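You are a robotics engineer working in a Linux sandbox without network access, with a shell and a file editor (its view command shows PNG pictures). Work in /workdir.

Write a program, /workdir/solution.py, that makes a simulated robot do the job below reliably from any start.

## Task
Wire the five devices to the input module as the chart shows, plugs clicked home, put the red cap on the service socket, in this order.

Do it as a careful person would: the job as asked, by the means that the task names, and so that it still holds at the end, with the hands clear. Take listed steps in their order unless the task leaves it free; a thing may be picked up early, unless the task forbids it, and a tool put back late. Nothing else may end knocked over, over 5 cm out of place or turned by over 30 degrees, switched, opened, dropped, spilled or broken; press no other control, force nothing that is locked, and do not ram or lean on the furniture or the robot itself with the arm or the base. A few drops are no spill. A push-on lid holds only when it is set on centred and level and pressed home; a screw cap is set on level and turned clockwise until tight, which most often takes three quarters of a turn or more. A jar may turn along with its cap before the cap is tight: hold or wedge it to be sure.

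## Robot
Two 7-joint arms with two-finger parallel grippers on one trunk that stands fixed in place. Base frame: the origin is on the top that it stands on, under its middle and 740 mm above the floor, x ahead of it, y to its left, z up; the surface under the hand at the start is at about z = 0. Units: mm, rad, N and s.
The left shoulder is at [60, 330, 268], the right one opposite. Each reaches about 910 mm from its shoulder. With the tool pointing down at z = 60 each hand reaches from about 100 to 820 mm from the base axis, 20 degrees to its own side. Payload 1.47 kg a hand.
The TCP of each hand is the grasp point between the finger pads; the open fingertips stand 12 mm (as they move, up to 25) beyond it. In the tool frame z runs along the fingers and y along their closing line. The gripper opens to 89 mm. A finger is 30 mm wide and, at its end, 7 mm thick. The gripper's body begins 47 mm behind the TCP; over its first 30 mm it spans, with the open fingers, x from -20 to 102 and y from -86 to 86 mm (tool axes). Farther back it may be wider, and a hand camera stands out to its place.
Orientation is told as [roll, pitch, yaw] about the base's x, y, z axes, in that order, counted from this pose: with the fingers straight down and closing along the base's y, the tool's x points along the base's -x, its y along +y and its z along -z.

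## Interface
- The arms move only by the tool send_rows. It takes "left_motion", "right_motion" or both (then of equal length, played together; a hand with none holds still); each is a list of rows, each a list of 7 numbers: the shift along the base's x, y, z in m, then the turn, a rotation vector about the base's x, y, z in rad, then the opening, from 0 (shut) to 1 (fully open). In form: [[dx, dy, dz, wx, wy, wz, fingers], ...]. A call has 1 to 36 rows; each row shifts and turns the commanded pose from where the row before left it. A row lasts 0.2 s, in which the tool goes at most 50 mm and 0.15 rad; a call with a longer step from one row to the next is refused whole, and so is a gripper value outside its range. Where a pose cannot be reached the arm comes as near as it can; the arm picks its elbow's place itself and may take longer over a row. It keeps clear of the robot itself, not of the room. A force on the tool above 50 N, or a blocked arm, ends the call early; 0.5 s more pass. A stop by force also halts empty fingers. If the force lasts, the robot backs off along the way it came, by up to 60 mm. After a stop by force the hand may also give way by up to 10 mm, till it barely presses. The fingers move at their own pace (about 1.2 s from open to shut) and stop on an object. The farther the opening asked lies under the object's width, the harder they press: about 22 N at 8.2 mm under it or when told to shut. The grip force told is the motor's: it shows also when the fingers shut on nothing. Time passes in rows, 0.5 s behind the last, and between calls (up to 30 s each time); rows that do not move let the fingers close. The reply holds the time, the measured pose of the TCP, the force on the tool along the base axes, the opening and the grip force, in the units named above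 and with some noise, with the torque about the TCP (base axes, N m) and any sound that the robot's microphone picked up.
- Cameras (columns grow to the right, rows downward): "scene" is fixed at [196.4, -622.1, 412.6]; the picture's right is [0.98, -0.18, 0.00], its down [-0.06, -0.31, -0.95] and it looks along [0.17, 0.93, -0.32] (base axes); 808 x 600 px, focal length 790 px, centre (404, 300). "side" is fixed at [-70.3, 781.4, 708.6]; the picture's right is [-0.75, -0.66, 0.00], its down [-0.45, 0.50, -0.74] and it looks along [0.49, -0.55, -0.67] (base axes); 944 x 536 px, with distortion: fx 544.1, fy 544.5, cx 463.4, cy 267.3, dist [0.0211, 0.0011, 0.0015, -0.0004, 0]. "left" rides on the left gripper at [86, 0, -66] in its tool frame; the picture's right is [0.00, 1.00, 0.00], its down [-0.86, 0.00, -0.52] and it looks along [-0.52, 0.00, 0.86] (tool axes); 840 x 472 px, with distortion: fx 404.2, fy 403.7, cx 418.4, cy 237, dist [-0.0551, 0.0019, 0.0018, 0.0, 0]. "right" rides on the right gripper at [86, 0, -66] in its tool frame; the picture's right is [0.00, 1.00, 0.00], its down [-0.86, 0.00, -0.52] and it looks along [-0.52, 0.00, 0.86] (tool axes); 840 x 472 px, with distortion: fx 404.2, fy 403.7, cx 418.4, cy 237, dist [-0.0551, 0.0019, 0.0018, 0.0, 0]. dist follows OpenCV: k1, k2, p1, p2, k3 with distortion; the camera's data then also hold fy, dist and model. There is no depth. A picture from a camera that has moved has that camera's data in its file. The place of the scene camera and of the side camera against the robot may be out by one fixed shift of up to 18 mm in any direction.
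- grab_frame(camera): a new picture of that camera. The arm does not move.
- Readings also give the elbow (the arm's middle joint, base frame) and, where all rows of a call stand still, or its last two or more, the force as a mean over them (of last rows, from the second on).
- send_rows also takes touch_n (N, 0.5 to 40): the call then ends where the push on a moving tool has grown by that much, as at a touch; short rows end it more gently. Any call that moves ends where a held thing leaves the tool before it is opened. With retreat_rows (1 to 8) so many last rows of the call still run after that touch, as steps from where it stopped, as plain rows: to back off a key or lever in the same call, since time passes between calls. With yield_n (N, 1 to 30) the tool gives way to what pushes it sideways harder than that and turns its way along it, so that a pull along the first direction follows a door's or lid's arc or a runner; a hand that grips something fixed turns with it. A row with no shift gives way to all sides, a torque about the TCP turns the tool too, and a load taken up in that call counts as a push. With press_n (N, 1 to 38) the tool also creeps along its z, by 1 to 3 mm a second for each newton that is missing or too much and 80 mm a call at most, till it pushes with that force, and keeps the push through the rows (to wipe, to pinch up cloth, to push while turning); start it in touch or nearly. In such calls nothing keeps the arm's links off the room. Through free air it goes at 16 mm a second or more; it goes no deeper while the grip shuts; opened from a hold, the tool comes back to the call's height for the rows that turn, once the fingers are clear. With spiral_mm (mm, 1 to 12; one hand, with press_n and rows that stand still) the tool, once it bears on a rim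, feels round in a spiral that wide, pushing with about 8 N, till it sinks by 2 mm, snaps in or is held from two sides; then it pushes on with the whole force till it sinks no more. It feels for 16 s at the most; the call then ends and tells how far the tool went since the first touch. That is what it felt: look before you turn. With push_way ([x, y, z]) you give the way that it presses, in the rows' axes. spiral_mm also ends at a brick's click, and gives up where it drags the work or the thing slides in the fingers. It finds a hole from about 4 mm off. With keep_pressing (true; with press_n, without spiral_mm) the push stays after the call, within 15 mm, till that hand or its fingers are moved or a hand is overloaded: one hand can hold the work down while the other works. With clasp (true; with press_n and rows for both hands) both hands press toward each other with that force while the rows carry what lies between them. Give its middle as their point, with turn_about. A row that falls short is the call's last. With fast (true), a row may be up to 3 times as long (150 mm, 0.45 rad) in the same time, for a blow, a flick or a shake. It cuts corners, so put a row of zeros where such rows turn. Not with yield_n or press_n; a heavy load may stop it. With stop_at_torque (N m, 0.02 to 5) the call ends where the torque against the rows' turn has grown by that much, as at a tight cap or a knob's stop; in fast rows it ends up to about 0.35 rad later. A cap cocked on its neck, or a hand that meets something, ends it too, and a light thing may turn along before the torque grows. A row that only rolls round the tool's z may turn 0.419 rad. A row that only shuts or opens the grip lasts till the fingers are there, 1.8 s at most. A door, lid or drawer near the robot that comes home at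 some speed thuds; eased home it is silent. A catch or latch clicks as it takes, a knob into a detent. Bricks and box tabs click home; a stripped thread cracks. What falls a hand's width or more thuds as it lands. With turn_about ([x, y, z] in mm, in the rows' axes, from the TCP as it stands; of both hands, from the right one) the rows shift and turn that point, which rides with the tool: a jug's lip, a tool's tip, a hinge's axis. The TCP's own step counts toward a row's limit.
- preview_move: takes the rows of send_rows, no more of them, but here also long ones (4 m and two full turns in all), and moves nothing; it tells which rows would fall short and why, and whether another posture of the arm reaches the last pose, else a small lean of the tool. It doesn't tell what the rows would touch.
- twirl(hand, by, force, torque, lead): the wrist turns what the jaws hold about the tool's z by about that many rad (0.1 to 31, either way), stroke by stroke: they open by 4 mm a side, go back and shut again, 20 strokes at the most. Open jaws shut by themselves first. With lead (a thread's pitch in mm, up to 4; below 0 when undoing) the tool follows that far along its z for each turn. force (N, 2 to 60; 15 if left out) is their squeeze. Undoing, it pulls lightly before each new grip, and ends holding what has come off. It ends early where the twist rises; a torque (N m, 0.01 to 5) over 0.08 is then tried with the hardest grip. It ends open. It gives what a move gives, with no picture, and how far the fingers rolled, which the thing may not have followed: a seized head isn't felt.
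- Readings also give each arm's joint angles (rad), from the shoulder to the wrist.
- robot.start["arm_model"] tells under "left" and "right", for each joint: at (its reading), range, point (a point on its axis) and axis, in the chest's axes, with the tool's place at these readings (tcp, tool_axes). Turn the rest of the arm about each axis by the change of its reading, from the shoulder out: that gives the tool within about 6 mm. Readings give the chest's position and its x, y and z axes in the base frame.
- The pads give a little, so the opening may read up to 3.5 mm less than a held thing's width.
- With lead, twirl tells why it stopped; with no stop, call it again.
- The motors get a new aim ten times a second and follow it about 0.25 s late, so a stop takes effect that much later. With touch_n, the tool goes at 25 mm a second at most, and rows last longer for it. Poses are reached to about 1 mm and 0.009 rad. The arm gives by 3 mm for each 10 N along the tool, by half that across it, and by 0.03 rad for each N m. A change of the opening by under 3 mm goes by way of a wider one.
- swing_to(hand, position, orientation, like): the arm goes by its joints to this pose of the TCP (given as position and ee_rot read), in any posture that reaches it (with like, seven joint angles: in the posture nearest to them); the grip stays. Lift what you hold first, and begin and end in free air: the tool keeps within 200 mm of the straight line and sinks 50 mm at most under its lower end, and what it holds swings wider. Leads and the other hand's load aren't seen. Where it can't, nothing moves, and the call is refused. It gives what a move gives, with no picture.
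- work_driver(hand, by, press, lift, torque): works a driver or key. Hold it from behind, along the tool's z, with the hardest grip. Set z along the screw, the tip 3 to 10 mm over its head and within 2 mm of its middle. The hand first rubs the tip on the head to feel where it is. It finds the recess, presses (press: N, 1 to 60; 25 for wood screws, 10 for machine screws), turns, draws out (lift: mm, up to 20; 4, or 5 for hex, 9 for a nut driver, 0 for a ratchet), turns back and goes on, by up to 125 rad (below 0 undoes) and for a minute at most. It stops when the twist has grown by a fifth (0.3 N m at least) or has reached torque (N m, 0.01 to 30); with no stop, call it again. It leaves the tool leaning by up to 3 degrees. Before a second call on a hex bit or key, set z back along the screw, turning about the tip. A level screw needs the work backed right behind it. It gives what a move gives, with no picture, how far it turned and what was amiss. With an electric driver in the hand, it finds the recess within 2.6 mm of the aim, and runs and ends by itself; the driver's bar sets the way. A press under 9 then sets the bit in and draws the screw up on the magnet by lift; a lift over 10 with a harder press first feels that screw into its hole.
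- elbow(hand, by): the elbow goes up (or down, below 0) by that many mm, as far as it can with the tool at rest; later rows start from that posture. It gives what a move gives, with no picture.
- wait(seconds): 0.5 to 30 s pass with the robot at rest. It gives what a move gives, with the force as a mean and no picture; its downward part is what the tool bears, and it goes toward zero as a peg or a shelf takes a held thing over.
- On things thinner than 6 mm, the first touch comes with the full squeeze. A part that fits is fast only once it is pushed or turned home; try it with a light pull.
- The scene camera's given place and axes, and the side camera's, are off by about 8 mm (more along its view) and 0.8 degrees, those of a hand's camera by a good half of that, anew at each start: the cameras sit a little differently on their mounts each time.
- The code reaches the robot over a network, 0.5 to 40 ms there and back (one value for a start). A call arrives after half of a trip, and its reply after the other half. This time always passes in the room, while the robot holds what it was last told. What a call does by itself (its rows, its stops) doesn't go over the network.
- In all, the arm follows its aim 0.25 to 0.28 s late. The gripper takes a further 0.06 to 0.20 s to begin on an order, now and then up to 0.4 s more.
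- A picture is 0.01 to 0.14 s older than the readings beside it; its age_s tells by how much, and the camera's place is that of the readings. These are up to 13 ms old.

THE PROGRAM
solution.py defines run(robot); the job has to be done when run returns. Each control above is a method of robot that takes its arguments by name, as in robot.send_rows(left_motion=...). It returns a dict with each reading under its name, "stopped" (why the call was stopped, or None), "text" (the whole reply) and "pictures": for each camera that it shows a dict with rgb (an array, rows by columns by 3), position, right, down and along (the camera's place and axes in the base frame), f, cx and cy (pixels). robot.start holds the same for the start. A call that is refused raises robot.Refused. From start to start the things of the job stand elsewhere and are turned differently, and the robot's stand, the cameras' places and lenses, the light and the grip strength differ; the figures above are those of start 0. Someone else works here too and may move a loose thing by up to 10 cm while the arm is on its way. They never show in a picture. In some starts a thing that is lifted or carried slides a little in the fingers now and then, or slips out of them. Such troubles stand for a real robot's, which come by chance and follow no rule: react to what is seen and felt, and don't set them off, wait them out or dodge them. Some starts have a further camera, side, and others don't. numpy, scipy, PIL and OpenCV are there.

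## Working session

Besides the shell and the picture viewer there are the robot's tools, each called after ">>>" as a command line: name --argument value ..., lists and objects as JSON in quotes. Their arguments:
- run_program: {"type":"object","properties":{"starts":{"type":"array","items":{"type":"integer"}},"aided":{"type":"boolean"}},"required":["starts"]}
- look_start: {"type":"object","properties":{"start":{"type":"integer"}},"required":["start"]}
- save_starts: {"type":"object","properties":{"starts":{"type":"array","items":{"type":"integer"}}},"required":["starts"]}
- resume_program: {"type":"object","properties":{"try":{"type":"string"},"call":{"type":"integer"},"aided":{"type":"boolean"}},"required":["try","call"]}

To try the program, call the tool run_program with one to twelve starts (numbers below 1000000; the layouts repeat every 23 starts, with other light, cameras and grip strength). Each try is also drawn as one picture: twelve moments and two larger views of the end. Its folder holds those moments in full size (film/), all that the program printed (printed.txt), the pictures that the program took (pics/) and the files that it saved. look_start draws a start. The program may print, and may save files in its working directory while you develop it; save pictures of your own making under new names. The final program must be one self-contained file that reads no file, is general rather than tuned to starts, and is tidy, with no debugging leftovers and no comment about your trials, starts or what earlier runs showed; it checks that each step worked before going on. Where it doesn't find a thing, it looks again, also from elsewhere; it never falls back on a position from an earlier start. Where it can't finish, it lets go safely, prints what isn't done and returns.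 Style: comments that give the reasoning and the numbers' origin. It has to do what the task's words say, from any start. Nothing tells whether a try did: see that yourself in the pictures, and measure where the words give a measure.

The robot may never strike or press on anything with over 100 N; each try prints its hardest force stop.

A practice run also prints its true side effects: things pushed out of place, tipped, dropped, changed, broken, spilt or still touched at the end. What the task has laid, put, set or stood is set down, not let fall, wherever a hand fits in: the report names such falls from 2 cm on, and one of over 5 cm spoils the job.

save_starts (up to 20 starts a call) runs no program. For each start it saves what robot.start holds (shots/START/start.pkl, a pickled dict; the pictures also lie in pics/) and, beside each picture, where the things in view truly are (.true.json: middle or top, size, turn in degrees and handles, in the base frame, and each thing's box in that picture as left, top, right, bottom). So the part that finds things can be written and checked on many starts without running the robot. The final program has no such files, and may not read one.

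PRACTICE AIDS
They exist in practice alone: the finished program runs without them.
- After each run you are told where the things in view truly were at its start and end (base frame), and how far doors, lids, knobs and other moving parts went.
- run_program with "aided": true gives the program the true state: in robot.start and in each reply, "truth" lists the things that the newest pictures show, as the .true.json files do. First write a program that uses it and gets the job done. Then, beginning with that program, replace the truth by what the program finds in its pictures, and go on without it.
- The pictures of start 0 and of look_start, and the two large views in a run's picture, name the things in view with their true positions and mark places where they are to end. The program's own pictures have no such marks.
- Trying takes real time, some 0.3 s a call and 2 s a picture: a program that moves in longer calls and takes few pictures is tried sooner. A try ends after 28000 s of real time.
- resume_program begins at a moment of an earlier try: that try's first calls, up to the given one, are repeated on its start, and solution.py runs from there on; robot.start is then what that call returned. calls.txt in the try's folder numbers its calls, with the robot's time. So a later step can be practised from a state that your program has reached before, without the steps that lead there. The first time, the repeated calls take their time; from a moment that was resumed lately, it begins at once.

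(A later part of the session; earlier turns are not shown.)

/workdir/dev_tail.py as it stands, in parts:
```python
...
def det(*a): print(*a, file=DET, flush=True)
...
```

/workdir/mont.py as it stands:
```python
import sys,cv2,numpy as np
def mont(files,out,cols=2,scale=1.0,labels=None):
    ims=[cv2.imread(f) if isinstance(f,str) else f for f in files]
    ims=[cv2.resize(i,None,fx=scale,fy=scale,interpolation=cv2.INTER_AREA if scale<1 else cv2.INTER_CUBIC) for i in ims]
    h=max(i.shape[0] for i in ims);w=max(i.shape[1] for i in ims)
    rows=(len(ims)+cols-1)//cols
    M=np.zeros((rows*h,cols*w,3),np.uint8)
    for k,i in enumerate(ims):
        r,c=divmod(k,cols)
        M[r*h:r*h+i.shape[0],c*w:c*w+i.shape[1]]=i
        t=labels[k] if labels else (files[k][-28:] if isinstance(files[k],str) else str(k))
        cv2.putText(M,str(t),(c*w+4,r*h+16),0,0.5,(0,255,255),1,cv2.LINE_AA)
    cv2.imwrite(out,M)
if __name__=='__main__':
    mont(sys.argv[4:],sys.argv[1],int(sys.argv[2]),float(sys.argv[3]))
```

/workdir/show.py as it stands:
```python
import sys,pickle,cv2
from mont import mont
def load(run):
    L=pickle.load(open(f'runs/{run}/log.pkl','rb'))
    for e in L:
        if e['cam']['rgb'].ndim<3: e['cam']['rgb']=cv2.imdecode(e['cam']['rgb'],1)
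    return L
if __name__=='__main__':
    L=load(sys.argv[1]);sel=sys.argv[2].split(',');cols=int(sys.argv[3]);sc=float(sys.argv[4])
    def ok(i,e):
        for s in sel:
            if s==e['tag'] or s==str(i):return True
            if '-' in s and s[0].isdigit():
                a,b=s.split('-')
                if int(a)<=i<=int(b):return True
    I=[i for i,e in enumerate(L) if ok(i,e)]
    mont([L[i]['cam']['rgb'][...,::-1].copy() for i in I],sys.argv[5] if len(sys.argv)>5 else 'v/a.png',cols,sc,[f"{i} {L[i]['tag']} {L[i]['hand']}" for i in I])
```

>>> run_program --starts '[4,17,12,10,13,15]' --aided true

```text
start 4: the program ran to its end; ended at 484 s after 333 calls; force stops 0; side effects: none; picture: runs/011_start4/film.png
truly, at the start (base frame, mm): yellow lead middle [259.0, 285.0, 3.0]; yellow plug middle [373.0, 335.0, 8.0], turned -87.0 degrees; yellow plug middle [378.0, 247.0, 8.0], turned -87.0 degrees; orange lead middle [225.0, -5.0, 4.0]; orange plug middle [346.0, 19.0, 8.0], turned -99.0 degrees; orange plug middle [334.0, -70.0, 8.0], turned -100.0 degrees; purple lead middle [254.0, 29.0, 3.0]; purple plug middle [371.0, 71.0, 8.0], turned -91.0 degrees; purple plug middle [371.0, -18.0, 8.0], turned -92.0 degrees; black lead middle [198.0, -119.0, 3.0]; black plug middle [323.0, -116.0, 8.0], turned -109.0 degrees; black plug middle [294.0, -199.0, 8.0], turned -109.0 degrees; blue lead middle [241.0, -307.0, 3.0]; blue plug middle [359.0, -268.0, 8.0], turned -92.0 degrees; blue plug middle [356.0, -356.0, 8.0], turned -92.0 degrees; service socket middle [452.0, 0.0, 90.0], turned -90.0 degrees
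truly, at the end (base frame, mm): yellow lead middle [305.0, 193.0, 23.0]; yellow plug middle [412.0, 290.0, 45.0], turned -90.0 degrees; yellow plug middle [412.0, 100.0, 45.0], turned -90.0 degrees; orange lead middle [312.0, -70.0, 25.0]; orange plug middle [412.0, 50.0, 45.0], turned -90.0 degrees; orange plug middle [412.0, -190.0, 45.0], turned -90.0 degrees; purple lead middle [307.0, 102.0, 23.0]; purple plug middle [412.0, 200.0, 46.0], turned -90.0 degrees; purple plug middle [412.0, 0.0, 45.0], turned -90.0 degrees; black lead middle [310.0, -160.0, 22.0]; black plug middle [412.0, -50.0, 45.0], turned -90.0 degrees; black plug middle [412.0, -271.0, 44.0], turned -89.0 degrees; blue lead middle [315.0, -225.0, 27.0]; blue plug middle [412.0, -100.0, 44.0], turned -91.0 degrees; blue plug middle [412.0, -350.0, 45.0], turned -90.0 degrees; service socket middle [452.0, 0.0, 90.0], turned -90.0 degrees
stock 10 {('black', 'purple')} (-95,-313,8 h0 p90 s0.90)
86s #21 ro blue PORTE (-74,-356,7 h-2 p-0 s0.99) 
   covered
122s #25 ri orange VOYANT (-95,-70,8 h-10 p-1 s0.99) 
   covered
153s #29 li purple CAPTEUR (-59,71,8 h-1 p-3 s0.97) 
   covered
Setback: stopped in row 8 (left hand): the held thing left the tool; the commanded pose is now the measured one.
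182s #34 li yellow RIDEAU (-57,335,8 h2 p-2 s0.97) 
   covered
207s #38 li purple CAPTEUR (-79,80,8 h5 p-2 s0.99) 
   covered
   held (-44,201,40 h-1 p4 s0.91) nose moved [ 5.3 -1.5 -0.8]
   push False no snap, short 4.4 {'feel': False}
   push False no snap, short -1.9 {'feel': True}
248s #44 li yellow X1 (-55,245,8 h14 p-1 s0.97) 
   covered
275s #48 li orange X2 (-83,17,10 h36 p-6 s0.98) 
   cost 1.2 gap 25.0 (-6,0,17 h-180 p10 s0.00)
   covered
302s #52 li purple X3 (-88,-50,9 h-54 p-2 s1.00) 
   covered
   held (-50,1,47 h-0 p7 s0.95) nose moved [0.1 0.2 3.7]
328s #56 li black X4 (-107,-115,8 h-19 p-3 s0.94) 
355s #60 ri blue X5 (-70,-267,9 h-2 p-1 s0.99) STAGE
   covered
379s #63 ri black CAMERA (-132,-204,9 h-43 p-3 s0.88) 
405s #67 ri blue X5 (-85,-126,14 h51 p-21 s0.98) 
   covered
   push False no snap, short -2.4 {'feel': False}
   push True no snap, short 0.0 {'feel': True}
clicked False
All ten plugs are home and the cap is on.
cpu 94

start 17: the program ran to its end; ended at 702 s after 461 calls; force stops 0; side effects: none; picture: runs/011_start17/film.png
truly, at the start (base frame, mm): yellow lead middle [253.0, 369.0, 3.0]; yellow plug middle [338.0, 442.0, 8.0], turned -78.0 degrees; yellow plug middle [389.0, 365.0, 8.0], turned -77.0 degrees; orange lead middle [255.0, 220.0, 3.0]; orange plug middle [373.0, 259.0, 8.0], turned -92.0 degrees; orange plug middle [371.0, 171.0, 8.0], turned -93.0 degrees; purple lead middle [255.0, 356.0, 4.0]; purple plug middle [382.0, 399.0, 8.0], turned -87.0 degrees; purple plug middle [361.0, 309.0, 8.0], turned -86.0 degrees; black lead middle [239.0, 190.0, 6.0]; black plug middle [359.0, 225.0, 8.0], turned -92.0 degrees; black plug middle [354.0, 145.0, 8.0], turned -95.0 degrees; blue lead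 middle [244.0, 109.0, 3.0]; blue plug middle [364.0, 72.0, 8.0], turned -128.0 degrees; blue plug middle [310.0, 3.0, 8.0], turned -128.0 degrees; service socket middle [452.0, 250.0, 90.0], turned -90.0 degrees
truly, at the end (base frame, mm): yellow lead middle [305.0, 445.0, 23.0]; yellow plug middle [412.0, 540.0, 46.0], turned -90.0 degrees; yellow plug middle [413.0, 350.0, 45.0], turned -90.0 degrees; orange lead middle [314.0, 181.0, 21.0]; orange plug middle [412.0, 300.0, 45.0], turned -90.0 degrees; orange plug middle [412.0, 60.0, 44.0], turned -90.0 degrees; purple lead middle [306.0, 353.0, 25.0]; purple plug middle [413.0, 450.0, 45.0], turned -90.0 degrees; purple plug middle [413.0, 250.0, 45.0], turned -91.0 degrees; black lead middle [309.0, 90.0, 22.0]; black plug middle [412.0, 200.0, 43.0], turned -91.0 degrees; black plug middle [412.0, -20.0, 46.0], turned -90.0 degrees; blue lead middle [316.0, 25.0, 22.0]; blue plug middle [412.0, 150.0, 44.0], turned -90.0 degrees; blue plug middle [412.0, -100.0, 45.0], turned -90.0 degrees; service socket middle [452.0, 250.0, 90.0], turned -90.0 degrees
2 -1.2]
   push False no snap, short -5.1 {'feel': False}
   push False no snap, short -4.1 {'feel': True}
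   push False no snap, short -4.2 {'feel': True}
Setback: the plug does not go into X4.
219s #39 li orange X2 (-58,6,9 h22 p-3 s0.97) STAGE
   covered
243s #42 li purple X3 (-69,61,8 h3 p-3 s0.95) 
   cost 4.7 gap 25.0 (-10,-0,19 h-180 p10 s0.00)
Setback: something is in the fingers' way to the purple plug.
266s #45 lo yellow RIDEAU (-92,192,8 h12 p-1 s0.94) 
   covered
   held (-47,288,43 h2 p2 s0.88) nose moved [ 3.  -0.1 -0.4]
294s #49 lo purple CAPTEUR (-34,147,8 h-47 p-0 s0.96) 
   cost 5.5 gap 25.0 (-9,-0,27 h180 p24 s0.00)
   covered
   push False no snap, short 2.4 {'feel': False}
   held (-37,201,43 h0 p18 s0.75) nose moved [12.4  0.9  6.1]
   push False no snap, short -7.4 {'feel': True}
   held (-38,200,43 h-0 p1 s0.74) nose moved [ 4.2 -0.3 -3.9]
   push False no snap, short -9.6 {'feel': True}
Setback: the plug does not go into CAPTEUR.
349s #55 li orange X2 (-75,32,8 h19 p-3 s0.95) 
   covered
385s #59 lo purple X3 (-91,91,9 h-51 p-6 s0.97) 
   cost 1.3 gap 25.0 (-6,-0,17 h180 p10 s0.00)
   covered
413s #63 lo yellow X1 (-35,104,8 h-21 p-1 s0.95) 
   cost 1.4 gap 25.0 (-10,-0,20 h-180 p10 s0.00)
   covered
   held (-46,101,42 h-0 p4 s0.88) nose moved [ 4.4 -0.1 -1. ]
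441s #67 lo purple CAPTEUR (-58,175,10 h33 p-9 s0.96) 
   cost 1.4 gap 25.0 (-6,0,17 h-180 p10 s0.00)
   covered
   held (-46,200,43 h1 p3 s0.91) nose moved [ 3.7  0.3 -0.3]
475s #71 li black X4 (-75,-50,7 h41 p-1 s0.92) 
   held (-43,-50,41 h1 p4 s0.78) nose moved [ 6.5  0.8 -1.6]
   push False no snap, short -4.9 {'feel': False}
   held (-49,-50,44 h-1 p-0 s0.77) nose moved [ 3.6 -0.7 -2.5]
   push False no snap, short -5.0 {'feel': True}
   push False no snap, short -6.1 {'feel': True}
Setback: the plug does not go into X4.
520s #77 li blue X5 (-64,-185,8 h25 p-2 s0.98) 
   cost 1.5 gap 25.0 (-10,0,20 h180 p10 s0.00)
   covered
   held (-44,-99,40 h-0 p4 s0.83) nose moved [ 6.6 -0.6 -1.8]
stock 2 {('purple', 'orange'), ('black', 'blue'), ('blue', 'orange'), ('black', 'orange')} (-23,-424,6 h0 p90 s0.93)
577s #89 ri orange VOYANT (-64,-145,8 h-41 p-2 s0.96) 
   cost 1.7 gap 20.0 (-10,0,19 h180 p10 s0.00)
   covered
612s #95 li black X4 (-106,-103,10 h50 p-10 s0.92) 
   cost 5.8 gap 25.0 (-6,-0,17 h-180 p10 s0.00)
   push True no snap, short -1.5 {'feel': False}
clicked False
   push True no snap, short -0.0 {'feel': False}
All ten plugs are home and the cap is on.
cpu 136

start 12: the program ran to its end; ended at 618 s after 421 calls; force stops 1, the hardest at 50 N; side effects: none; picture: runs/011_start12/film.png
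truly, at the start (base frame, mm): yellow lead middle [165.0, 124.0, 5.0]; yellow plug middle [274.0, 184.0, 8.0], turned -82.0 degrees; yellow plug middle [287.0, 97.0, 8.0], turned -82.0 degrees; orange lead middle [237.0, -70.0, 3.0]; orange plug middle [334.0, 8.0, 8.0], turned -72.0 degrees; orange plug middle [361.0, -76.0, 8.0], turned -72.0 degrees; purple lead middle [256.0, 85.0, 3.0]; purple plug middle [369.0, 138.0, 8.0], turned -86.0 degrees; purple plug middle [376.0, 50.0, 8.0], turned -85.0 degrees; black lead middle [255.0, -197.0, 3.0]; black plug middle [355.0, -123.0, 8.0], turned -74.0 degrees; black plug middle [379.0, -207.0, 8.0], turned -74.0 degrees; blue lead middle [248.0, -320.0, 3.0]; blue plug middle [361.0, -267.0, 8.0], turned -86.0 degrees; blue plug middle [368.0, -355.0, 8.0], turned -86.0 degrees; service socket middle [452.0, 0.0, 90.0], turned -90.0 degrees
truly, at the end (base frame, mm): yellow lead middle [305.0, 194.0, 24.0]; yellow plug middle [412.0, 290.0, 45.0], turned -90.0 degrees; yellow plug middle [412.0, 100.0, 45.0], turned -90.0 degrees; orange lead middle [285.0, -23.0, 13.0]; orange plug middle [412.0, 50.0, 45.0], turned -90.0 degrees; orange plug middle [350.0, -171.0, 8.0], turned -139.0 degrees; purple lead middle [306.0, 99.0, 23.0]; purple plug middle [412.0, 200.0, 45.0], turned -89.0 degrees; purple plug middle [410.0, 0.0, 44.0], turned -90.0 degrees; black lead middle [288.0, -104.0, 12.0]; black plug middle [412.0, -50.0, 45.0], turned -90.0 degrees; black plug middle [381.0, -210.0, 8.0], turned -116.0 degrees; blue lead middle [316.0, -225.0, 23.0]; blue plug middle [412.0, -100.0, 45.0], turned -90.0 degrees; blue plug middle [412.0, -350.0, 45.0], turned -90.0 degrees; service socket middle [452.0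, 0.0, 90.0], turned -90.0 degrees
 covered
224s #43 ri orange X2 (-96,8,8 h27 p-3 s0.81) 
   cost 6.8 gap 25.0 (-6,-0,19 h-180 p10 s0.00)
Setback: something is in the fingers' way to the orange plug.
244s #46 li yellow RIDEAU (-155,185,8 h8 p-2 s0.98) 
   covered
271s #50 li purple CAPTEUR (-60,139,7 h5 p-0 s0.98) 
   covered
   push False no snap, short 7.0 {'feel': False}
303s #55 li yellow X1 (-167,126,8 h-73 p-3 s0.98) 
   covered
336s #59 ri blue X5 (-68,-267,8 h4 p-2 s0.99) 
   covered
362s #63 ri blue PORTE (-68,-340,8 h-43 p-1 s0.99) 
   covered
389s #67 ri black CAMERA (-49,-209,8 h-10 p-0 s0.88) 
Setback: something is in the fingers' way to the black plug.
404s #70 ri orange X2 (-98,13,8 h30 p-2 s0.79) 
   cost 8.2 gap 25.0 (-3,0,19 h-180 p10 s0.00)
Setback: something is in the fingers' way to the orange plug.
419s #73 ri orange X2 (-98,17,8 h30 p-1 s0.78) 
   cost 7.4 gap 25.0 (-3,-0,19 h180 p10 s0.00)
Setback: something is in the fingers' way to the orange plug.
434s #76 ri black CAMERA (-48,-209,8 h-18 p-0 s0.74) 
Setback: something is in the fingers' way to the black plug.
450s #79 ri purple X3 (-87,-18,12 h-43 p-14 s0.97) 
   cost 1.0 gap 25.0 (-6,-0,17 h-180 p10 s0.00)
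   covered
476s #83 ri orange X2 (-108,30,8 h36 p-2 s0.86) 
   cost 4.4 gap 25.0 (-3,-0,19 h180 p10 s0.00)
Setback: something is in the fingers' way to the orange plug.
490s #86 ri black CAMERA (-48,-209,8 h-19 p-2 s0.83) 
Setback: something is in the fingers' way to the black plug.
504s #89 ri black CAMERA (-48,-209,8 h-19 p-1 s0.89) 
Setback: something is in the fingers' way to the black plug.
519s #92 ri orange X2 (-107,30,8 h36 p-2 s0.85) 
   cost 4.2 gap 25.0 (-3,0,19 h-180 p10 s0.00)
Setback: something is in the fingers' way to the orange plug.
534s #95 ri orange X2 (-109,37,8 h37 p-3 s0.83) 
   cost 3.0 gap 25.0 (-6,0,19 h180 p10 s0.00)
Setback: something is in the fingers' way to the orange plug.
549s #98 ri black CAMERA (-48,-209,9 h-20 p-0 s0.79) 
Setback: something is in the fingers' way to the black plug.
564s #101 ri black CAMERA (-49,-210,8 h-21 p-2 s0.90) 
Setback: something is in the fingers' way to the black plug.
579s #104 ri orange X2 (-111,44,8 h37 p-3 s0.87) 
   cost 2.5 gap 25.0 (-6,0,19 h180 p10 s0.00)
   covered
   held (-53,48,43 h0 p2 s0.95) nose moved [ 3.1 -0.1  2. ]
605s #108 ri black CAMERA (-49,-209,8 h-25 p-2 s0.90) 
Setback: something is in the fingers' way to the black plug.
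Not done: the orange plug in VOYANT, the black plug in CAMERA, the cap on the service socket.
cpu 163

start 10: the program ran to its end; ended at 930 s after 717 calls; force stops 5, the hardest at 50 N; side effects: none; picture: runs/011_start10/film.png
truly, at the start (base frame, mm): yellow lead middle [149.0, 148.0, 3.0]; yellow plug middle [260.0, 205.0, 8.0], turned -84.0 degrees; yellow plug middle [270.0, 117.0, 8.0], turned -84.0 degrees; orange lead middle [212.0, -56.0, 3.0]; orange plug middle [313.0, 17.0, 8.0], turned -75.0 degrees; orange plug middle [337.0, -67.0, 8.0], turned -76.0 degrees; purple lead middle [259.0, 162.0, 7.0]; purple plug middle [380.0, 188.0, 8.0], turned -101.0 degrees; purple plug middle [363.0, 101.0, 8.0], turned -101.0 degrees; black lead middle [229.0, -88.0, 4.0]; black plug middle [362.0, -125.0, 8.0], turned -119.0 degrees; black plug middle [284.0, -188.0, 8.0], turned -125.0 degrees; blue lead middle [260.0, -301.0, 3.0]; blue plug middle [375.0, -253.0, 8.0], turned -88.0 degrees; blue plug middle [379.0, -340.0, 8.0], turned -88.0 degrees; service socket middle [452.0, 0.0, 90.0], turned -90.0 degrees
truly, at the end (base frame, mm): yellow lead middle [158.0, 129.0, 3.0]; yellow plug middle [276.0, 130.0, 8.0], turned -104.0 degrees; yellow plug middle [270.0, 108.0, 8.0], turned -82.0 degrees; orange lead middle [313.0, -69.0, 22.0]; orange plug middle [412.0, 50.0, 45.0], turned -90.0 degrees; orange plug middle [412.0, -190.0, 45.0], turned -90.0 degrees; purple lead middle [279.0, 72.0, 17.0]; purple plug middle [352.0, 200.0, 8.0], turned -60.0 degrees; purple plug middle [412.0, 0.0, 44.0], turned -90.0 degrees; black lead middle [310.0, -160.0, 23.0]; black plug middle [412.0, -50.0, 45.0], turned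 -90.0 degrees; black plug middle [412.0, -270.0, 45.0], turned -90.0 degrees; blue lead middle [316.0, -226.0, 24.0]; blue plug middle [412.0, -100.0, 45.0], turned -90.0 degrees; blue plug middle [412.0, -350.0, 45.0], turned -90.0 degrees; service socket middle [452.0, 0.0, 90.0], turned -90.0 degrees
 in the fingers' way to the yellow plug.
500s #93 li purple CAPTEUR (-81,199,8 h27 p-1 s1.00) STAGE
   covered
521s #96 li yellow RIDEAU (-155,136,8 h-15 p-2 s0.93) 
   cost 3.0 gap 25.0 (-6,-0,19 h-180 p10 s0.00)
Setback: something is in the fingers' way to the yellow plug.
535s #99 li purple CAPTEUR (-80,200,8 h27 p-1 s1.00) STAGE
   covered
562s #104 li purple CAPTEUR (-79,201,8 h28 p-2 s1.00) STAGE
   covered
588s #109 li purple CAPTEUR (-80,200,8 h28 p-2 s1.00) STAGE
   covered
Setback: stopped in row 4 (left hand): the force on the tool passed its limit at 50 N (the readings are from after the stop); the commanded pose is now the measured one.
611s #112 li yellow RIDEAU (-155,131,9 h-12 p-2 s0.93) 
   cost 3.1 gap 25.0 (-6,0,18 h180 p10 s0.00)
Setback: something is in the fingers' way to the yellow plug.
625s #115 li purple CAPTEUR (-79,200,8 h30 p-1 s0.99) STAGE
   covered
648s #118 li yellow X1 (-160,111,8 h9 p-1 s0.99) 
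Setback: something is in the fingers' way to the yellow plug.
662s #121 li purple CAPTEUR (-79,200,8 h29 p-2 s1.00) STAGE
   covered
Setback: stopped in row 4 (left hand): the force on the tool passed its limit at 50 N (the readings are from after the stop); the commanded pose is now the measured one.
684s #124 li yellow RIDEAU (-154,129,7 h-12 p-1 s0.92) 
   cost 3.0 gap 25.0 (-6,-0,20 h180 p10 s0.00)
Setback: something is in the fingers' way to the yellow plug.
698s #127 li purple CAPTEUR (-80,200,8 h31 p-2 s0.99) STAGE
   covered
722s #130 li yellow X1 (-160,110,8 h8 p-0 s0.99) 
Setback: something is in the fingers' way to the yellow plug.
736s #133 li purple CAPTEUR (-81,201,8 h31 p-1 s0.99) STAGE
   covered
763s #138 li purple CAPTEUR (-78,200,8 h29 p-2 s1.00) STAGE
   covered
790s #143 li purple CAPTEUR (-80,200,8 h29 p-2 s0.99) STAGE
   covered
816s #148 li purple CAPTEUR (-82,203,8 h32 p-1 s0.99) STAGE
   covered
843s #153 li purple CAPTEUR (-79,200,8 h29 p-1 s0.99) STAGE
   covered
870s #158 li purple CAPTEUR (-79,200,8 h29 p-1 s0.99) STAGE
   covered
897s #163 li purple CAPTEUR (-79,201,8 h27 p-1 s0.99) STAGE
   covered
Setback: stopped in row 4 (left hand): the force on the tool passed its limit at 50 N (the readings are from after the stop); the commanded pose is now the measured one.
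918s #166 li yellow X1 (-160,109,8 h8 p-1 s0.99) 
Setback: something is in the fingers' way to the yellow plug.
Not done: the yellow plug in RIDEAU, the purple plug in CAPTEUR, the yellow plug in X1, the cap on the service socket.
cpu 186

start 13: the program ran to its end; ended at 1116 s after 532 calls; force stops 0; side effects: none; picture: runs/011_start13/film.png
truly, at the start (base frame, mm): yellow lead middle [238.0, 367.0, 3.0]; yellow plug middle [347.0, 429.0, 8.0], turned -81.0 degrees; yellow plug middle [360.0, 342.0, 8.0], turned -81.0 degrees; orange lead middle [207.0, 110.0, 3.0]; orange plug middle [321.0, 161.0, 8.0], turned -87.0 degrees; orange plug middle [326.0, 73.0, 8.0], turned -87.0 degrees; purple lead middle [226.0, 227.0, 3.0]; purple plug middle [334.0, 290.0, 8.0], turned -81.0 degrees; purple plug middle [348.0, 203.0, 8.0], turned -81.0 degrees; black lead middle [204.0, 65.0, 4.0]; black plug middle [318.0, 115.0, 8.0], turned -87.0 degrees; black plug middle [323.0, 28.0, 8.0], turned -86.0 degrees; blue lead middle [215.0, -83.0, 3.0]; blue plug middle [334.0, -45.0, 8.0], turned -93.0 degrees; blue plug middle [330.0, -133.0, 8.0], turned -93.0 degrees; service socket middle [452.0, 150.0, 90.0], turned -90.0 degrees
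truly, at the end (base frame, mm): yellow lead middle [305.0, 344.0, 21.0]; yellow plug middle [413.0, 440.0, 45.0], turned -91.0 degrees; yellow plug middle [412.0, 250.0, 44.0], turned -91.0 degrees; orange lead middle [310.0, 53.0, 29.0]; orange plug middle [403.0, 179.0, 19.0], turned -57.0 degrees; orange plug middle [412.0, -40.0, 45.0], turned -90.0 degrees; purple lead middle [306.0, 250.0, 21.0]; purple plug middle [413.0, 350.0, 45.0], turned -90.0 degrees; purple plug middle [412.0, 150.0, 44.0], turned -89.0 degrees; black lead middle [309.0, -10.0, 26.0]; black plug middle [412.0, 100.0, 45.0], turned -90.0 degrees; black plug middle [412.0, -120.0, 46.0], turned -90.0 degrees; blue lead middle [315.0, -77.0, 22.0]; blue plug middle [412.0, 49.0, 43.0], turned -90.0 degrees; blue plug middle [412.0, -200.0, 45.0], turned -90.0 degrees; service socket middle [452.0, 150.0, 90.0], turned -90.0 degrees
stock 10 {('black', 'purple')} (-27,-464,7 h0 p90 s0.89)
65s #17 ri blue PORTE (-100,-282,8 h-3 p-2 s0.99) 
   covered
91s #21 ri black CAMERA (-106,-122,7 h4 p-1 s0.93) 
   held (-44,-269,42 h-0 p5 s0.85) nose moved [ 5.2  0.8 -0.9]
116s #25 ri blue X5 (-93,-197,8 h26 p-1 s0.98) 
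   covered
144s #29 ri orange VOYANT (-104,-78,8 h4 p-3 s0.98) 
   covered
   push False no snap, short 10.3 {'feel': False}
186s #36 li black X4 (-26,-51,8 h38 p0 s0.79) 
   cost 18.3 gap 25.0 (-5,-0,25 h-180 p24 s0.00)
   held (-58,-51,47 h-0 p-3 s0.64) nose moved [-7.1  0.1  1.2]
   push False no snap, short 10.0 {'feel': False}
   held (-36,-51,43 h-0 p16 s0.69) nose moved [14.3 -1.   4.7]
   push False no snap, short -4.5 {'feel': True}
   held (-36,-50,43 h1 p1 s0.81) nose moved [ 4.6  1.1 -3.9]
   push False no snap, short -7.3 {'feel': True}
Setback: the plug does not go into X4.
229s #42 li orange X2 (-106,6,8 h44 p-1 s0.99) STAGE
   covered
stock 6 {('black', 'purple'), ('black', 'orange'), ('orange', 'blue'), ('orange', 'purple'), ('black', 'blue')} (-27,-464,6 h0 p90 s0.89)
286s #53 li purple X3 (-82,55,8 h9 p-1 s0.53) 
   cost 5.3 gap 25.0 (-6,-0,20 h180 p10 s0.00)
Setback: something is in the fingers' way to the purple plug.
302s #56 li yellow X1 (-70,192,8 h9 p-1 s0.97) 
   covered
337s #60 lo yellow RIDEAU (-83,276,8 h28 p-2 s0.96) 
   covered
373s #64 li purple CAPTEUR (-96,140,7 h10 p-2 s0.98) 
   cost 2.0 gap 25.0 (-6,0,20 h180 p10 s0.00)
   covered
398s #68 li purple X3 (-81,33,8 h-16 p-3 s0.91) 
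   cost 2.9 gap 25.0 (-3,0,19 h180 p10 s0.00)
Setback: something is in the fingers' way to the purple plug.
412s #71 li black X4 (-80,-56,8 h46 p-2 s0.95) 
437s #75 li purple X3 (-84,28,9 h-28 p-6 s0.92) 
   cost 1.1 gap 25.0 (-6,-0,17 h180 p10 s0.00)
   covered
Setback: no arm reaches the plug for X2.
Setback: no arm reaches the plug for X2.
Setback: no arm reaches the plug for X2.
Setback: no arm reaches the plug for X2.
Setback: no arm reaches the plug for X2.
Setback: no arm reaches the plug for X2.
Setback: no arm reaches the plug for X2.
Setback: no arm reaches the plug for X2.
Setback: no arm reaches the plug for X2.
Setback: no arm reaches the plug for X2.
Setback: no arm reaches the plug for X2.
Not done: the orange plug in X2, the cap on the service socket.
cpu 114

start 15: the program ran to its end; ended at 959 s after 864 calls; force stops 1, the hardest at 50 N; side effects: none; picture: runs/011_start15/film.png
truly, at the start (base frame, mm): yellow lead middle [160.0, 196.0, 5.0]; yellow plug middle [239.0, 293.0, 8.0], turned -60.0 degrees; yellow plug middle [283.0, 217.0, 8.0], turned -61.0 degrees; orange lead middle [254.0, 76.0, 3.0]; orange plug middle [375.0, 108.0, 8.0], turned -96.0 degrees; orange plug middle [365.0, 20.0, 8.0], turned -96.0 degrees; purple lead middle [252.0, 203.0, 3.0]; purple plug middle [360.0, 266.0, 8.0], turned -80.0 degrees; purple plug middle [375.0, 179.0, 8.0], turned -80.0 degrees; black lead middle [217.0, -31.0, 3.0]; black plug middle [342.0, -22.0, 8.0], turned -106.0 degrees; black plug middle [317.0, -107.0, 8.0], turned -106.0 degrees; blue lead middle [170.0, -175.0, 3.0]; blue plug middle [294.0, -169.0, 8.0], turned -108.0 degrees; blue plug middle [268.0, -252.0, 8.0], turned -108.0 degrees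; service socket middle [452.0, 100.0, 90.0], turned -90.0 degrees
truly, at the end (base frame, mm): yellow lead middle [258.0, 176.0, 16.0]; yellow plug middle [238.0, 303.0, 8.0], turned -24.0 degrees; yellow plug middle [412.0, 200.0, 45.0], turned -90.0 degrees; orange lead middle [312.0, 30.0, 23.0]; orange plug middle [412.0, 149.0, 45.0], turned -89.0 degrees; orange plug middle [412.0, -90.0, 45.0], turned -90.0 degrees; purple lead middle [306.0, 201.0, 22.0]; purple plug middle [412.0, 300.0, 44.0], turned -90.0 degrees; purple plug middle [412.0, 100.0, 45.0], turned -90.0 degrees; black lead middle [310.0, -59.0, 22.0]; black plug middle [412.0, 50.0, 45.0], turned -90.0 degrees; black plug middle [412.0, -170.0, 44.0], turned -89.0 degrees; blue lead middle [315.0, -125.0, 26.0]; blue plug middle [412.0, 0.0, 46.0], turned -90.0 degrees; blue plug middle [412.0, -250.0, 45.0], turned -89.0 degrees; service socket middle [452.0, 100.0, 90.0], turned -90.0 degrees
orange X2 (-78,50,8 h48 p0 s0.89) STAGE
   covered
398s #45 ri black X4 (-88,-122,8 h-16 p-3 s0.94) 
424s #49 ri blue X5 (-135,-269,8 h-18 p-3 s0.99) 
   covered
   held (-48,-98,43 h-0 p1 s0.92) nose moved [ 2.8 -0.3 -1.3]
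450s #53 ri orange X2 (-73,48,8 h52 p-0 s0.91) STAGE
   covered
478s #56 ri blue PORTE (-169,-339,8 h-69 p-3 s0.98) 
   covered
514s #62 ri orange X2 (-84,53,8 h42 p0 s0.91) STAGE
   cost 1.0 gap 25.0 (-10,-0,20 h-180 p10 s0.00)
   covered
557s #67 li orange X2 (-85,54,9 h47 p-0 s0.92) 
   covered
   held (-46,48,43 h-1 p4 s0.94) nose moved [ 4.9 -0.7 -0.2]
590s #71 ri black CAMERA (-103,-218,8 h-36 p-3 s0.94) 
618s #75 li purple CAPTEUR (-70,166,8 h9 p-3 s0.98) STAGE
   covered
Setback: stopped in row 4 (left hand): the force on the tool passed its limit at 50 N (the readings are from after the stop); the commanded pose is now the measured one.
640s #78 li purple CAPTEUR (-79,199,8 h11 p-2 s0.99) STAGE
   covered
662s #81 li purple CAPTEUR (-79,200,8 h11 p-3 s0.99) 
   covered
   push False no snap, short 8.7 {'feel': False}
693s #86 li purple X3 (-50,85,8 h7 p-0 s0.96) STAGE
   cost 5.4 gap 25.0 (-9,0,26 h-180 p24 s0.00)
   covered
716s #89 li yellow X1 (-148,120,8 h28 p-3 s0.97) 
   covered
741s #93 li purple X3 (-88,-23,11 h-37 p-12 s0.98) 
   covered
770s #97 li yellow RIDEAU (-186,219,8 h66 p-3 s0.99) 
   cost 1.2 gap 25.0 (-10,0,17 h-180 p3 s0.00)
   covered
Setback: the left arm fell short.
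799s #102 li yellow RIDEAU (-189,216,8 h66 p-1 s0.98) 
   covered
Setback: the left arm fell short.
824s #107 li yellow RIDEAU (-188,216,8 h66 p-2 s0.99) 
   cost 1.2 gap 25.0 (-10,-0,17 h180 p3 s0.00)
   covered
Setback: the left arm fell short.
848s #112 li yellow RIDEAU (-188,214,8 h65 p-2 s0.99) 
   cost 1.2 gap 25.0 (-10,-0,17 h-180 p3 s0.00)
   covered
Setback: the left arm fell short.
872s #117 li yellow RIDEAU (-189,211,8 h66 p-2 s0.98) 
   cost 1.2 gap 25.0 (-10,-0,17 h180 p3 s0.00)
   covered
Setback: the left arm fell short.
896s #122 li yellow RIDEAU (-188,211,8 h65 p-2 s0.99) 
   cost 1.2 gap 25.0 (-10,0,17 h-180 p3 s0.00)
   covered
Setback: the left arm fell short.
919s #127 li yellow RIDEAU (-190,204,8 h65 p-2 s0.99) 
   cost 1.2 gap 25.0 (-10,0,17 h180 p3 s0.00)
   covered
Setback: the left arm fell short.
942s #132 li yellow RIDEAU (-191,203,8 h66 p-3 s0.99) 
   cost 1.2 gap 25.0 (-10,-0,17 h180 p3 s0.00)
   covered
Setback: the left arm fell short.
Not done: the yellow plug in RIDEAU, the cap on the service socket.
cpu 178
```

```bash
cd /workdir; cat > det.sh <<'EOF'
#!/bin/sh
# det.sh RUN FROMTIME NLINES
awk "/carry_out $2s/{p=1} p" runs/$1/detail.txt | grep -v -e '^   loose' -e '^   seating' -e '^>> look_over' -e '^>> bring' -e 'pic.*look_over' -e 'scan_half' -e 'o 8[89]\.[0-9]  $' | sed -e 's/stopped in row/row/; s/ (left hand)//; s/ (right hand)//; s/{.touch_n.: /T/' | cut -c1-170 | head -$3
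EOF
chmod +x det.sh; ./det.sh 011_start4 207 34; echo; ./det.sh 011_start17 475 32; echo;  awk '/put_cap_on/{p=1} p' runs/011_start4/detail.txt | tail -22 | cut -c1-170
```

```text
>> carry_out 207s #38 li purple CAPTEUR (-79,80,8 h5 p-2 s0.99) 
>> pick 
   l 213.4 [-90.7  81.1  77.6] e [-2.6  1.5 -0.7] f [ 0.7  0.3 -0.1] o 25.6  
   pic 38 pick
   l 215.8 [-86.5  79.2  42.1] e [ 1.6 -0.3 -1.2] f [-0.1  1.   0.6] o 25.6 T4} 
   l 217.5 [-87.6  78.4  27.3] e [ 0.4 -1.1  1. ] f [ 0.2 -0.2  1. ] o 25.6 T4} ['row 3: TOUCH']
   l 218.9 [-87.5  78.4  27.5] e  f [-0.4 -0.5 -0.2] o 15.6  
   l 220.0 [-114.9   76.1   29.7] e [ 0.5  0.2 -0.6] f [-0.9  0.6 -0.5] o 15.6  
>> plug_in 
   l 222.9 [-58.3 201.6  62. ] e [ 0.6  1.6 -2.5] f [0.5 0.5 0.2] o 15.6  
   pic 39 plug_in
   held (-44,201,40 h-1 p4 s0.91) nose moved [ 5.3 -1.5 -0.8]
   l 224.9 [-46.1 198.9  69.3] e [-0.4 -1.7  1.2] f [ 0.1 -1.  -0.7] o 15.6  
   l 227.2 [-34.1 199.7  66.9] e [-18.4  -0.9  -1.2] f [-0.2 -1.2  0.4] o 15.6 T20} ['row 9: TOUCH']
   l 229.1 [-61.1 201.7  69.5] e [1.6 1.1 1.4] f [ 0.   0.4 -0.4] o 15.6  
   pic 40 plug_in
   held (-50,202,47 h2 p3 s0.92) nose moved [-1.2  1.8  2. ]
   l 231.4 [-44.9 199.6  68.1] e [-1.5 -0.2  0. ] f [-0.3  0.2 -0.3] o 15.6  
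   l 233.8 [-25.5 199.7  67.9] e [-12.1  -0.1  -0.2] f [ 2.8 -1.6 -3.9] o 15.6 T20} ['row 9: TOUCH']
   l 235.9 [-61.5 200.3  68.4] e [-1.1  0.5  0.3] f [ 0.5  0.1 -0.3] o 15.6  
   pic 41 plug_in
   held (-52,200,46 h0 p-0 s0.91) nose moved [-0.6 -0.4  0.1]
   l 238.2 [-42.8 200.1  68. ] e [ 0.3 -0.1  0.5] f [0.7 0.5 0.4] o 15.6  
   l 240.5 [-22.7 199.9  66.4] e [-9.6 -0.3 -1.1] f [-18.9   0.2   6.4] o 15.6 T20} ['heard: snap']
   l 242.1 [-22.8 199.9  66.3] e  f [ 0.1  1.3 -0.4] o 26.3  
   l 243.4 [-23.  200.9 133.4] e [10.6  1.2  2.1] f [0.3 0.1 0. ] o 26.3  
   choice ('X1', '(-55,245,8 h14 p0 s0.92)', 2)
   drifted right [0.89, -0.98, -0.63, 2.31, -0.51, 1.7, -2.7]
   choice ('X1', '(-55,245,8 h14 p-1 s0.97)', 2)
>> carry_out 248s #44 li yellow X1 (-55,245,8 h14 p-1 s0.97) 
>> pick 
   l 253.8 [-62.9 241.5  80.4] e [ 0.9 -1.5  2. ] f [-0.4 -0.4  0.2] o 24.6  
   pic 44 pick
   l 256.2 [-62.6 242.3  43.1] e [ 1.1 -0.6 -0.3] f [-0.3 -0.1  0.3] o 24.6 T4} 

>> carry_out 475s #71 li black X4 (-75,-50,7 h41 p-1 s0.92) 
>> pick 
   l 481.5 [-82.8 -57.3  79.2] e [-1.3 -1.2  0.9] f [ 0.2 -0.4 -0.6] o 24.8  
   pic 71 pick
   l 483.9 [-81.4 -56.8  41.7] e [ 0.3 -0.8 -1.6] f [-0.3  0.9  0.1] o 24.8 T4} 
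   l 485.3 [-82.5 -55.9  27.4] e [-0.8  0.1  1.1] f [0.5 0.3 0.8] o 24.8 T4} 
   l 486.6 [-82.6 -55.9  27.5] e  f [-0.5 -0.5  0.8] o 15.3  
>> plug_in 
   l 489.6 [-58.7 -49.8  63.3] e [ 1.4  0.2 -0.8] f [-0.8 -0.7 -0.1] o 15.3  
   pic 72 plug_in
   held (-43,-50,41 h1 p4 s0.78) nose moved [ 6.5  0.8 -1.6]
   l 491.6 [-48.4 -50.9  68.5] e [-0.3 -1.  -0.1] f [-0.8 -0.3  0. ] o 15.3  
   l 494.2 [-27.2 -49.4  67.3] e [-9.1  0.5 -1.3] f [ 6.1 -0.2 -7.4] o 15.3 T20} ['row 9: TOUCH']
   l 496.4 [-67.  -50.1  69.6] e [-1.9 -0.2  1. ] f [-0.5  0.6 -1. ] o 15.3  
   pic 73 plug_in
   held (-49,-50,44 h-1 p-0 s0.77) nose moved [ 3.6 -0.7 -2.5]
   l 498.4 [-52.4 -50.1  71.2] e [-0.7  0.1  0.2] f [ 0.9  0.5 -0.6] o 15.3  
   l 501.1 [-30.7 -49.8  69.7] e [-9.   0.3 -1.3] f [ 1.1 -2.6 -3.8] o 15.3 T20} ['row 9: TOUCH']
   l 503.2 [-67.5 -49.9  72.8] e [1.2 0.3 1.8] f [ 0.3 -0.  -0.3] o 15.3  
   pic 74 plug_in
   held (-47,-50,45 h0 p1 s0.78) nose moved [ 1.6  0.2 -1.1]
   l 505.3 [-53.6 -50.5  73.2] e [-0.8 -0.3  0.3] f [-0.4  0.2 -0.8] o 15.3  
   l 507.9 [-30.7 -49.7  70.5] e [-7.9  0.5 -2.4] f [ 1.7 -1.  -5.5] o 15.3 T20} ['row 9: TOUCH']
   l 510.1 [-69.3 -50.6  74.7] e [ 0.5 -0.4  1.8] f [ 0.1 -1.2 -0.1] o 15.3  
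>> recover 
   l 511.0 [-85.  -50.6  74.5] e [ 0.   0.  -0.2] f [-0.2  0.4  0.5] o 15.3  
>> put_down 
   l 511.9 [-86.  -50.1  46.7] e [-1.   0.5  0.2] f [ 1.4 -0.3  0.4] o 15.3  
   l 513.5 [-85.  -50.3  28.4] e [0.  0.3 3.9] f [-0.5  0.8  1.3] o 15.3 T4} ['row 4: TOUCH']
   l 514.7 [-85.3 -51.3  28.6] e  f [ 0.3 -0.2 -0.8] o 25.2  
   l 516.0 [-102.8  -50.3   92.7] e [-1.5  0.9 -0.4] f [ 0.7 -0.7 -0.3] o 25.2  
   choice ('X5', '(-65,-184,8 h24 p-1 s0.95)', 2)

   r 461.6 [ 20.3  -3.8 139.6] e [-1.6 -3.7  1.6] f [-0.1 -0.1  0.6] o 18.8  
   pic 78 put_cap_on
   fit_cap 1 [ 20.2  -3.3 119.4] 90 0.91 moved [-0.1  0.4 -0.6]
   r 463.1 [ 21.5   0.5 127.5] e [-0.5  1.  -1. ] f [0. 0. 1.] o 18.8  
   r 465.6 [ 23.8   0.2 111.1] e [ 1.8  0.7 11.6] f [-0.6 -1.8  2.9] o 18.8 {'touch_n': 20} ['stopped in row 9 (right hand): TOUCH']
   r 467.4 [ 21.1   0.1 137.9] e [-0.9  0.6 -0.6] f [-0.4 -0.   0. ] o 18.8  
   pic 79 put_cap_on
   fit_cap 1 [ 20.9   0.4 120.1] 88 0.92 moved [-0.2 -0.3  2.5]
   r 468.8 [ 20.6  -0.9 126.1] e [-1.  -0.6  0. ] f [-0.5  0.1 -0.2] o 18.8  
   r 471.2 [ 23.1   0.5 111.1] e [ 1.5  0.8 14. ] f [-0.4 -1.8  4.2] o 18.8 {'touch_n': 20} ['stopped in row 9 (right hand): TOUCH']
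   r 472.3 [ 23.2   0.  110.4] e  f [ 0.6 -1.1  1.5] o 28.6  
   r 473.6 [ 11.6   0.2 176.5] e [-0.4  0.2  1.1] f [ 0.4 -0.2  0. ] o 28.6  
>> check_cap clicked False
   r 475.2 [-18.8  -0.6 138.3] e [ 1.2 -0.6 -1.7] f [0.3 0.6 0.4] o 60.0  
   pic 80 check_cap
   fit_cap 1 [22.   0.2 94.6] 90 0.96 moved [-0.   0.2  1.3]
   r 477.9 [ 20.6   1.7 134.6] e [-1.4  1.7  1.1] f [ 0.3 -0.2  0.1] o 0.2  
   r 479.8 [ 22.4   0.3 125.5] e [ 0.4  0.3 14. ] f [-0.8 -0.2  1.9] o 0.2 {'touch_n': 20} ['heard: snap', 'stopped in row 7 (right hand): TOUCH']
   r 481.3 [ 20.4  -0.8 174.5] e [-1.6 -0.8 -0.5] f [ 0.2 -0.2 -0.4] o 0.2  
   drifted left [0.94, -1.01, -0.64, 2.29, -0.54, 1.73, -2.67]
   r 483.9 [ -98.8 -380.7  326.9] e [ 1.3 -0.6 -2.8] f [-0.5  0.4  0.7] o 0.2  
   drifted right [1.25, -1.23, -0.7, 2.28, -0.7, 1.9, -2.44]
```

```bash
cd /workdir && ./det.sh 011_start12 389 9; ./det.sh 011_start12 404 7; ./det.sh 011_start10 648 7; ./det.sh 011_start10 588 14; grep -B3 -A1 'passed its' runs/011_start12/detail.txt | cut -c1-170; python3 - <<'EOF'
from show import load
L=load('011_start17'); e=L[72]
for t in e['truth'][:4]: print(t)
EOF
python3 show.py 011_start12 66,67,70,104 2 0.7 v/a.png; python3 show.py 011_start10 117,118,96,109 2 0.7 v/b.png; python3 -c "
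import cv2,numpy as np
cv2.imwrite('v/a.png',np.vstack([cv2.imread('v/a.png'),cv2.imread('v/b.png')]))"
```

```text
>> carry_out 389s #67 ri black CAMERA (-49,-209,8 h-10 p-0 s0.88) 
>> pick 
   r 394.6 [ -55.6 -207.5   78.3] e [ 2.  -0.5 -0.2] f [0.2 0.7 0.2] o 25.3  ['stops so far: 1, the hardest at 50 N']
   pic 67 pick
   r 397.0 [ -59.4 -207.5   43.3] e [-1.8 -0.6 -0.2] f [ 0.3  0.1 -0.5] o 25.3 T4} ['stops so far: 1, the hardest at 50 N']
   r 398.2 [ -57.6 -206.2   42.1] e [ 0.   0.7 15.6] f [ 0.  -0.2  0.3] o 25.3 T4} ['stops so far: 1, the hardest at 50 N', 'row 3: TOUCH']
>> recover 
   r 399.9 [ -58.2 -207.3  174.1] e [-0.6 -1.1 -0.9] f [-0.6  0.3  0.6] o 25.3  ['stops so far: 1, the hardest at 50 N']
   choice ('X2', '(-98,13,8 h32 p-2 s0.82)', 2)
>> carry_out 404s #70 ri orange X2 (-98,13,8 h30 p-2 s0.79) 
>> pick    cost 8.2 gap 25.0 (-3,0,19 h-180 p10 s0.00)
   r 410.1 [-103.     9.5   78.1] e [-0.5 -0.8  0.1] f [ 0.  -0.4  0. ] o 25.3  ['stops so far: 1, the hardest at 50 N']
   pic 70 pick
   r 412.8 [-102.6   11.5   46.5] e [-0.   1.   3.5] f [ 1.2 -0.3  2.4] o 25.3 T4} ['stops so far: 1, the hardest at 50 N', 'row 6: TOUCH']
   r 413.9 [-103.3   11.    46.7] e [-0.7  0.5 20.7] f [-0.5  0.2  1.4] o 25.3 T4} ['stops so far: 1, the hardest at 50 N', 'row 3: TOUCH']
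>> recover 
>> carry_out 648s #118 li yellow X1 (-160,111,8 h9 p-1 s0.99) 
>> pick 
   l 651.9 [-168.3  110.6   79.1] e [0.5 0.8 0.8] f [-0.3  0.2 -0.3] o 25.1  ['stops so far: 3, the hardest at 50 N']
   pic 118 pick
   l 654.4 [-168.6  110.    43.2] e [ 0.3  0.1 -0.1] f [ 0.4 -0.   0.4] o 25.1 T4} ['stops so far: 3, the hardest at 50 N']
   l 655.7 [-168.6  109.9   38.4] e [ 0.3  0.  12.1] f [-0.2 -0.2  1.2] o 25.1 T4} ['stops so far: 3, the hardest at 50 N', 'row 4: TOUCH']
>> recover 
>> carry_out 588s #109 li purple CAPTEUR (-80,200,8 h28 p-2 s1.00) STAGE
>> pick 
   l 593.4 [-85.4 194.9  76.8] e [ 2.  -0.8 -1.4] f [ 0.   0.4 -0.2] o 25.1  ['stops so far: 2, the hardest at 50 N']
   pic 109 pick
   l 595.9 [-88.6 197.   43.8] e [-1.3  1.3  0.6] f [ 0.5 -0.5  0.6] o 25.1 T4} ['stops so far: 2, the hardest at 50 N']
   l 597.7 [-86.3 194.7  27.4] e [ 1.  -1.   1.2] f [-0.9  0.4  1.2] o 25.5 T4} ['stops so far: 2, the hardest at 50 N', 'row 4: TOUCH']
   l 599.1 [-86.5 195.   27.4] e  f [-0.4  1.2  2. ] o 15.6  ['stops so far: 2, the hardest at 50 N']
   l 600.2 [-112.9  182.4   30.5] e [-1.5  0.4  0.3] f [-0.3  0.3 -0.2] o 15.6  ['stops so far: 2, the hardest at 50 N']
   l 602.0 [-92.1 199.5  76.2] e [ 1.1 -0.5 -0.2] f [-0.  -0.4 -1.1] o 15.6  ['stops so far: 2, the hardest at 50 N']
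>> put_down 
   l 602.9 [-88.4 200.4  46.2] e [-0.2  0.4 -0.7] f [-0.4 -0.3  0.3] o 15.6  ['stops so far: 2, the hardest at 50 N']
   l 604.5 [-89.2 199.8  27.6] e [-1.  -0.2  2.7] f [-0.3 -1.3 -0.2] o 15.6 T4} ['stops so far: 3, the hardest at 50 N', 'row 4: the force on the tool passed its limit at
>> recover 
   l 605.7 [-89.3 199.9  27.6] e  f [-0.4 -0.4 -0.3] o 25.8  ['stops so far: 3, the hardest at 50 N']
   r 166.2 [ -93.7 -190.1   75.1] e [-0.8 -0.1 -0. ] f [-0.3 -0.9 -1.7] o 15.6  
>> put_down 
   r 167.2 [ -86.4 -190.5   47.4] e [ 1.5 -0.5  1.2] f [ 0.8  0.  -0.1] o 15.6  
   r 168.8 [ -89.8 -190.    26.8] e [-1.9 -0.   2.6] f [ 0.5 -0.4  0.5] o 15.6 {'touch_n': 4} ['stops so far: 1, the hardest at 50 N', 'stopped in row 4 (right hand): the
>> recover 
{'name': 'yellow lead', 'centre': [305.0, 445.0, 23.0], 'corners': [[267.0, 395.0, 11.0], [386.0, 350.0, 44.0], [386.0, 541.0, 46.0], [267.0, 490.0, 9.0]], 'top_z': 46.0}
{'name': 'yellow plug', 'centre': [412.0, 540.0, 46.0], 'size': [16.0, 16.0, 57.0], 'yaw': -90.0, 'tilt': 89, 'foot_top_z': [34.0, 57.0]}
{'name': 'yellow plug', 'centre': [413.0, 350.0, 45.0], 'size': [16.0, 16.0, 57.0], 'yaw': -90.0, 'tilt': 91, 'foot_top_z': [35.0, 54.0]}
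{'name': 'orange lead', 'centre': [287.0, 235.0, 13.0], 'corners': [[347.0, 122.0, 8.0], [386.0, 300.0, 46.0], [250.0, 285.0, 8.0], [234.0, 203.0, 2.0]], 'top_z': 46.0}
```

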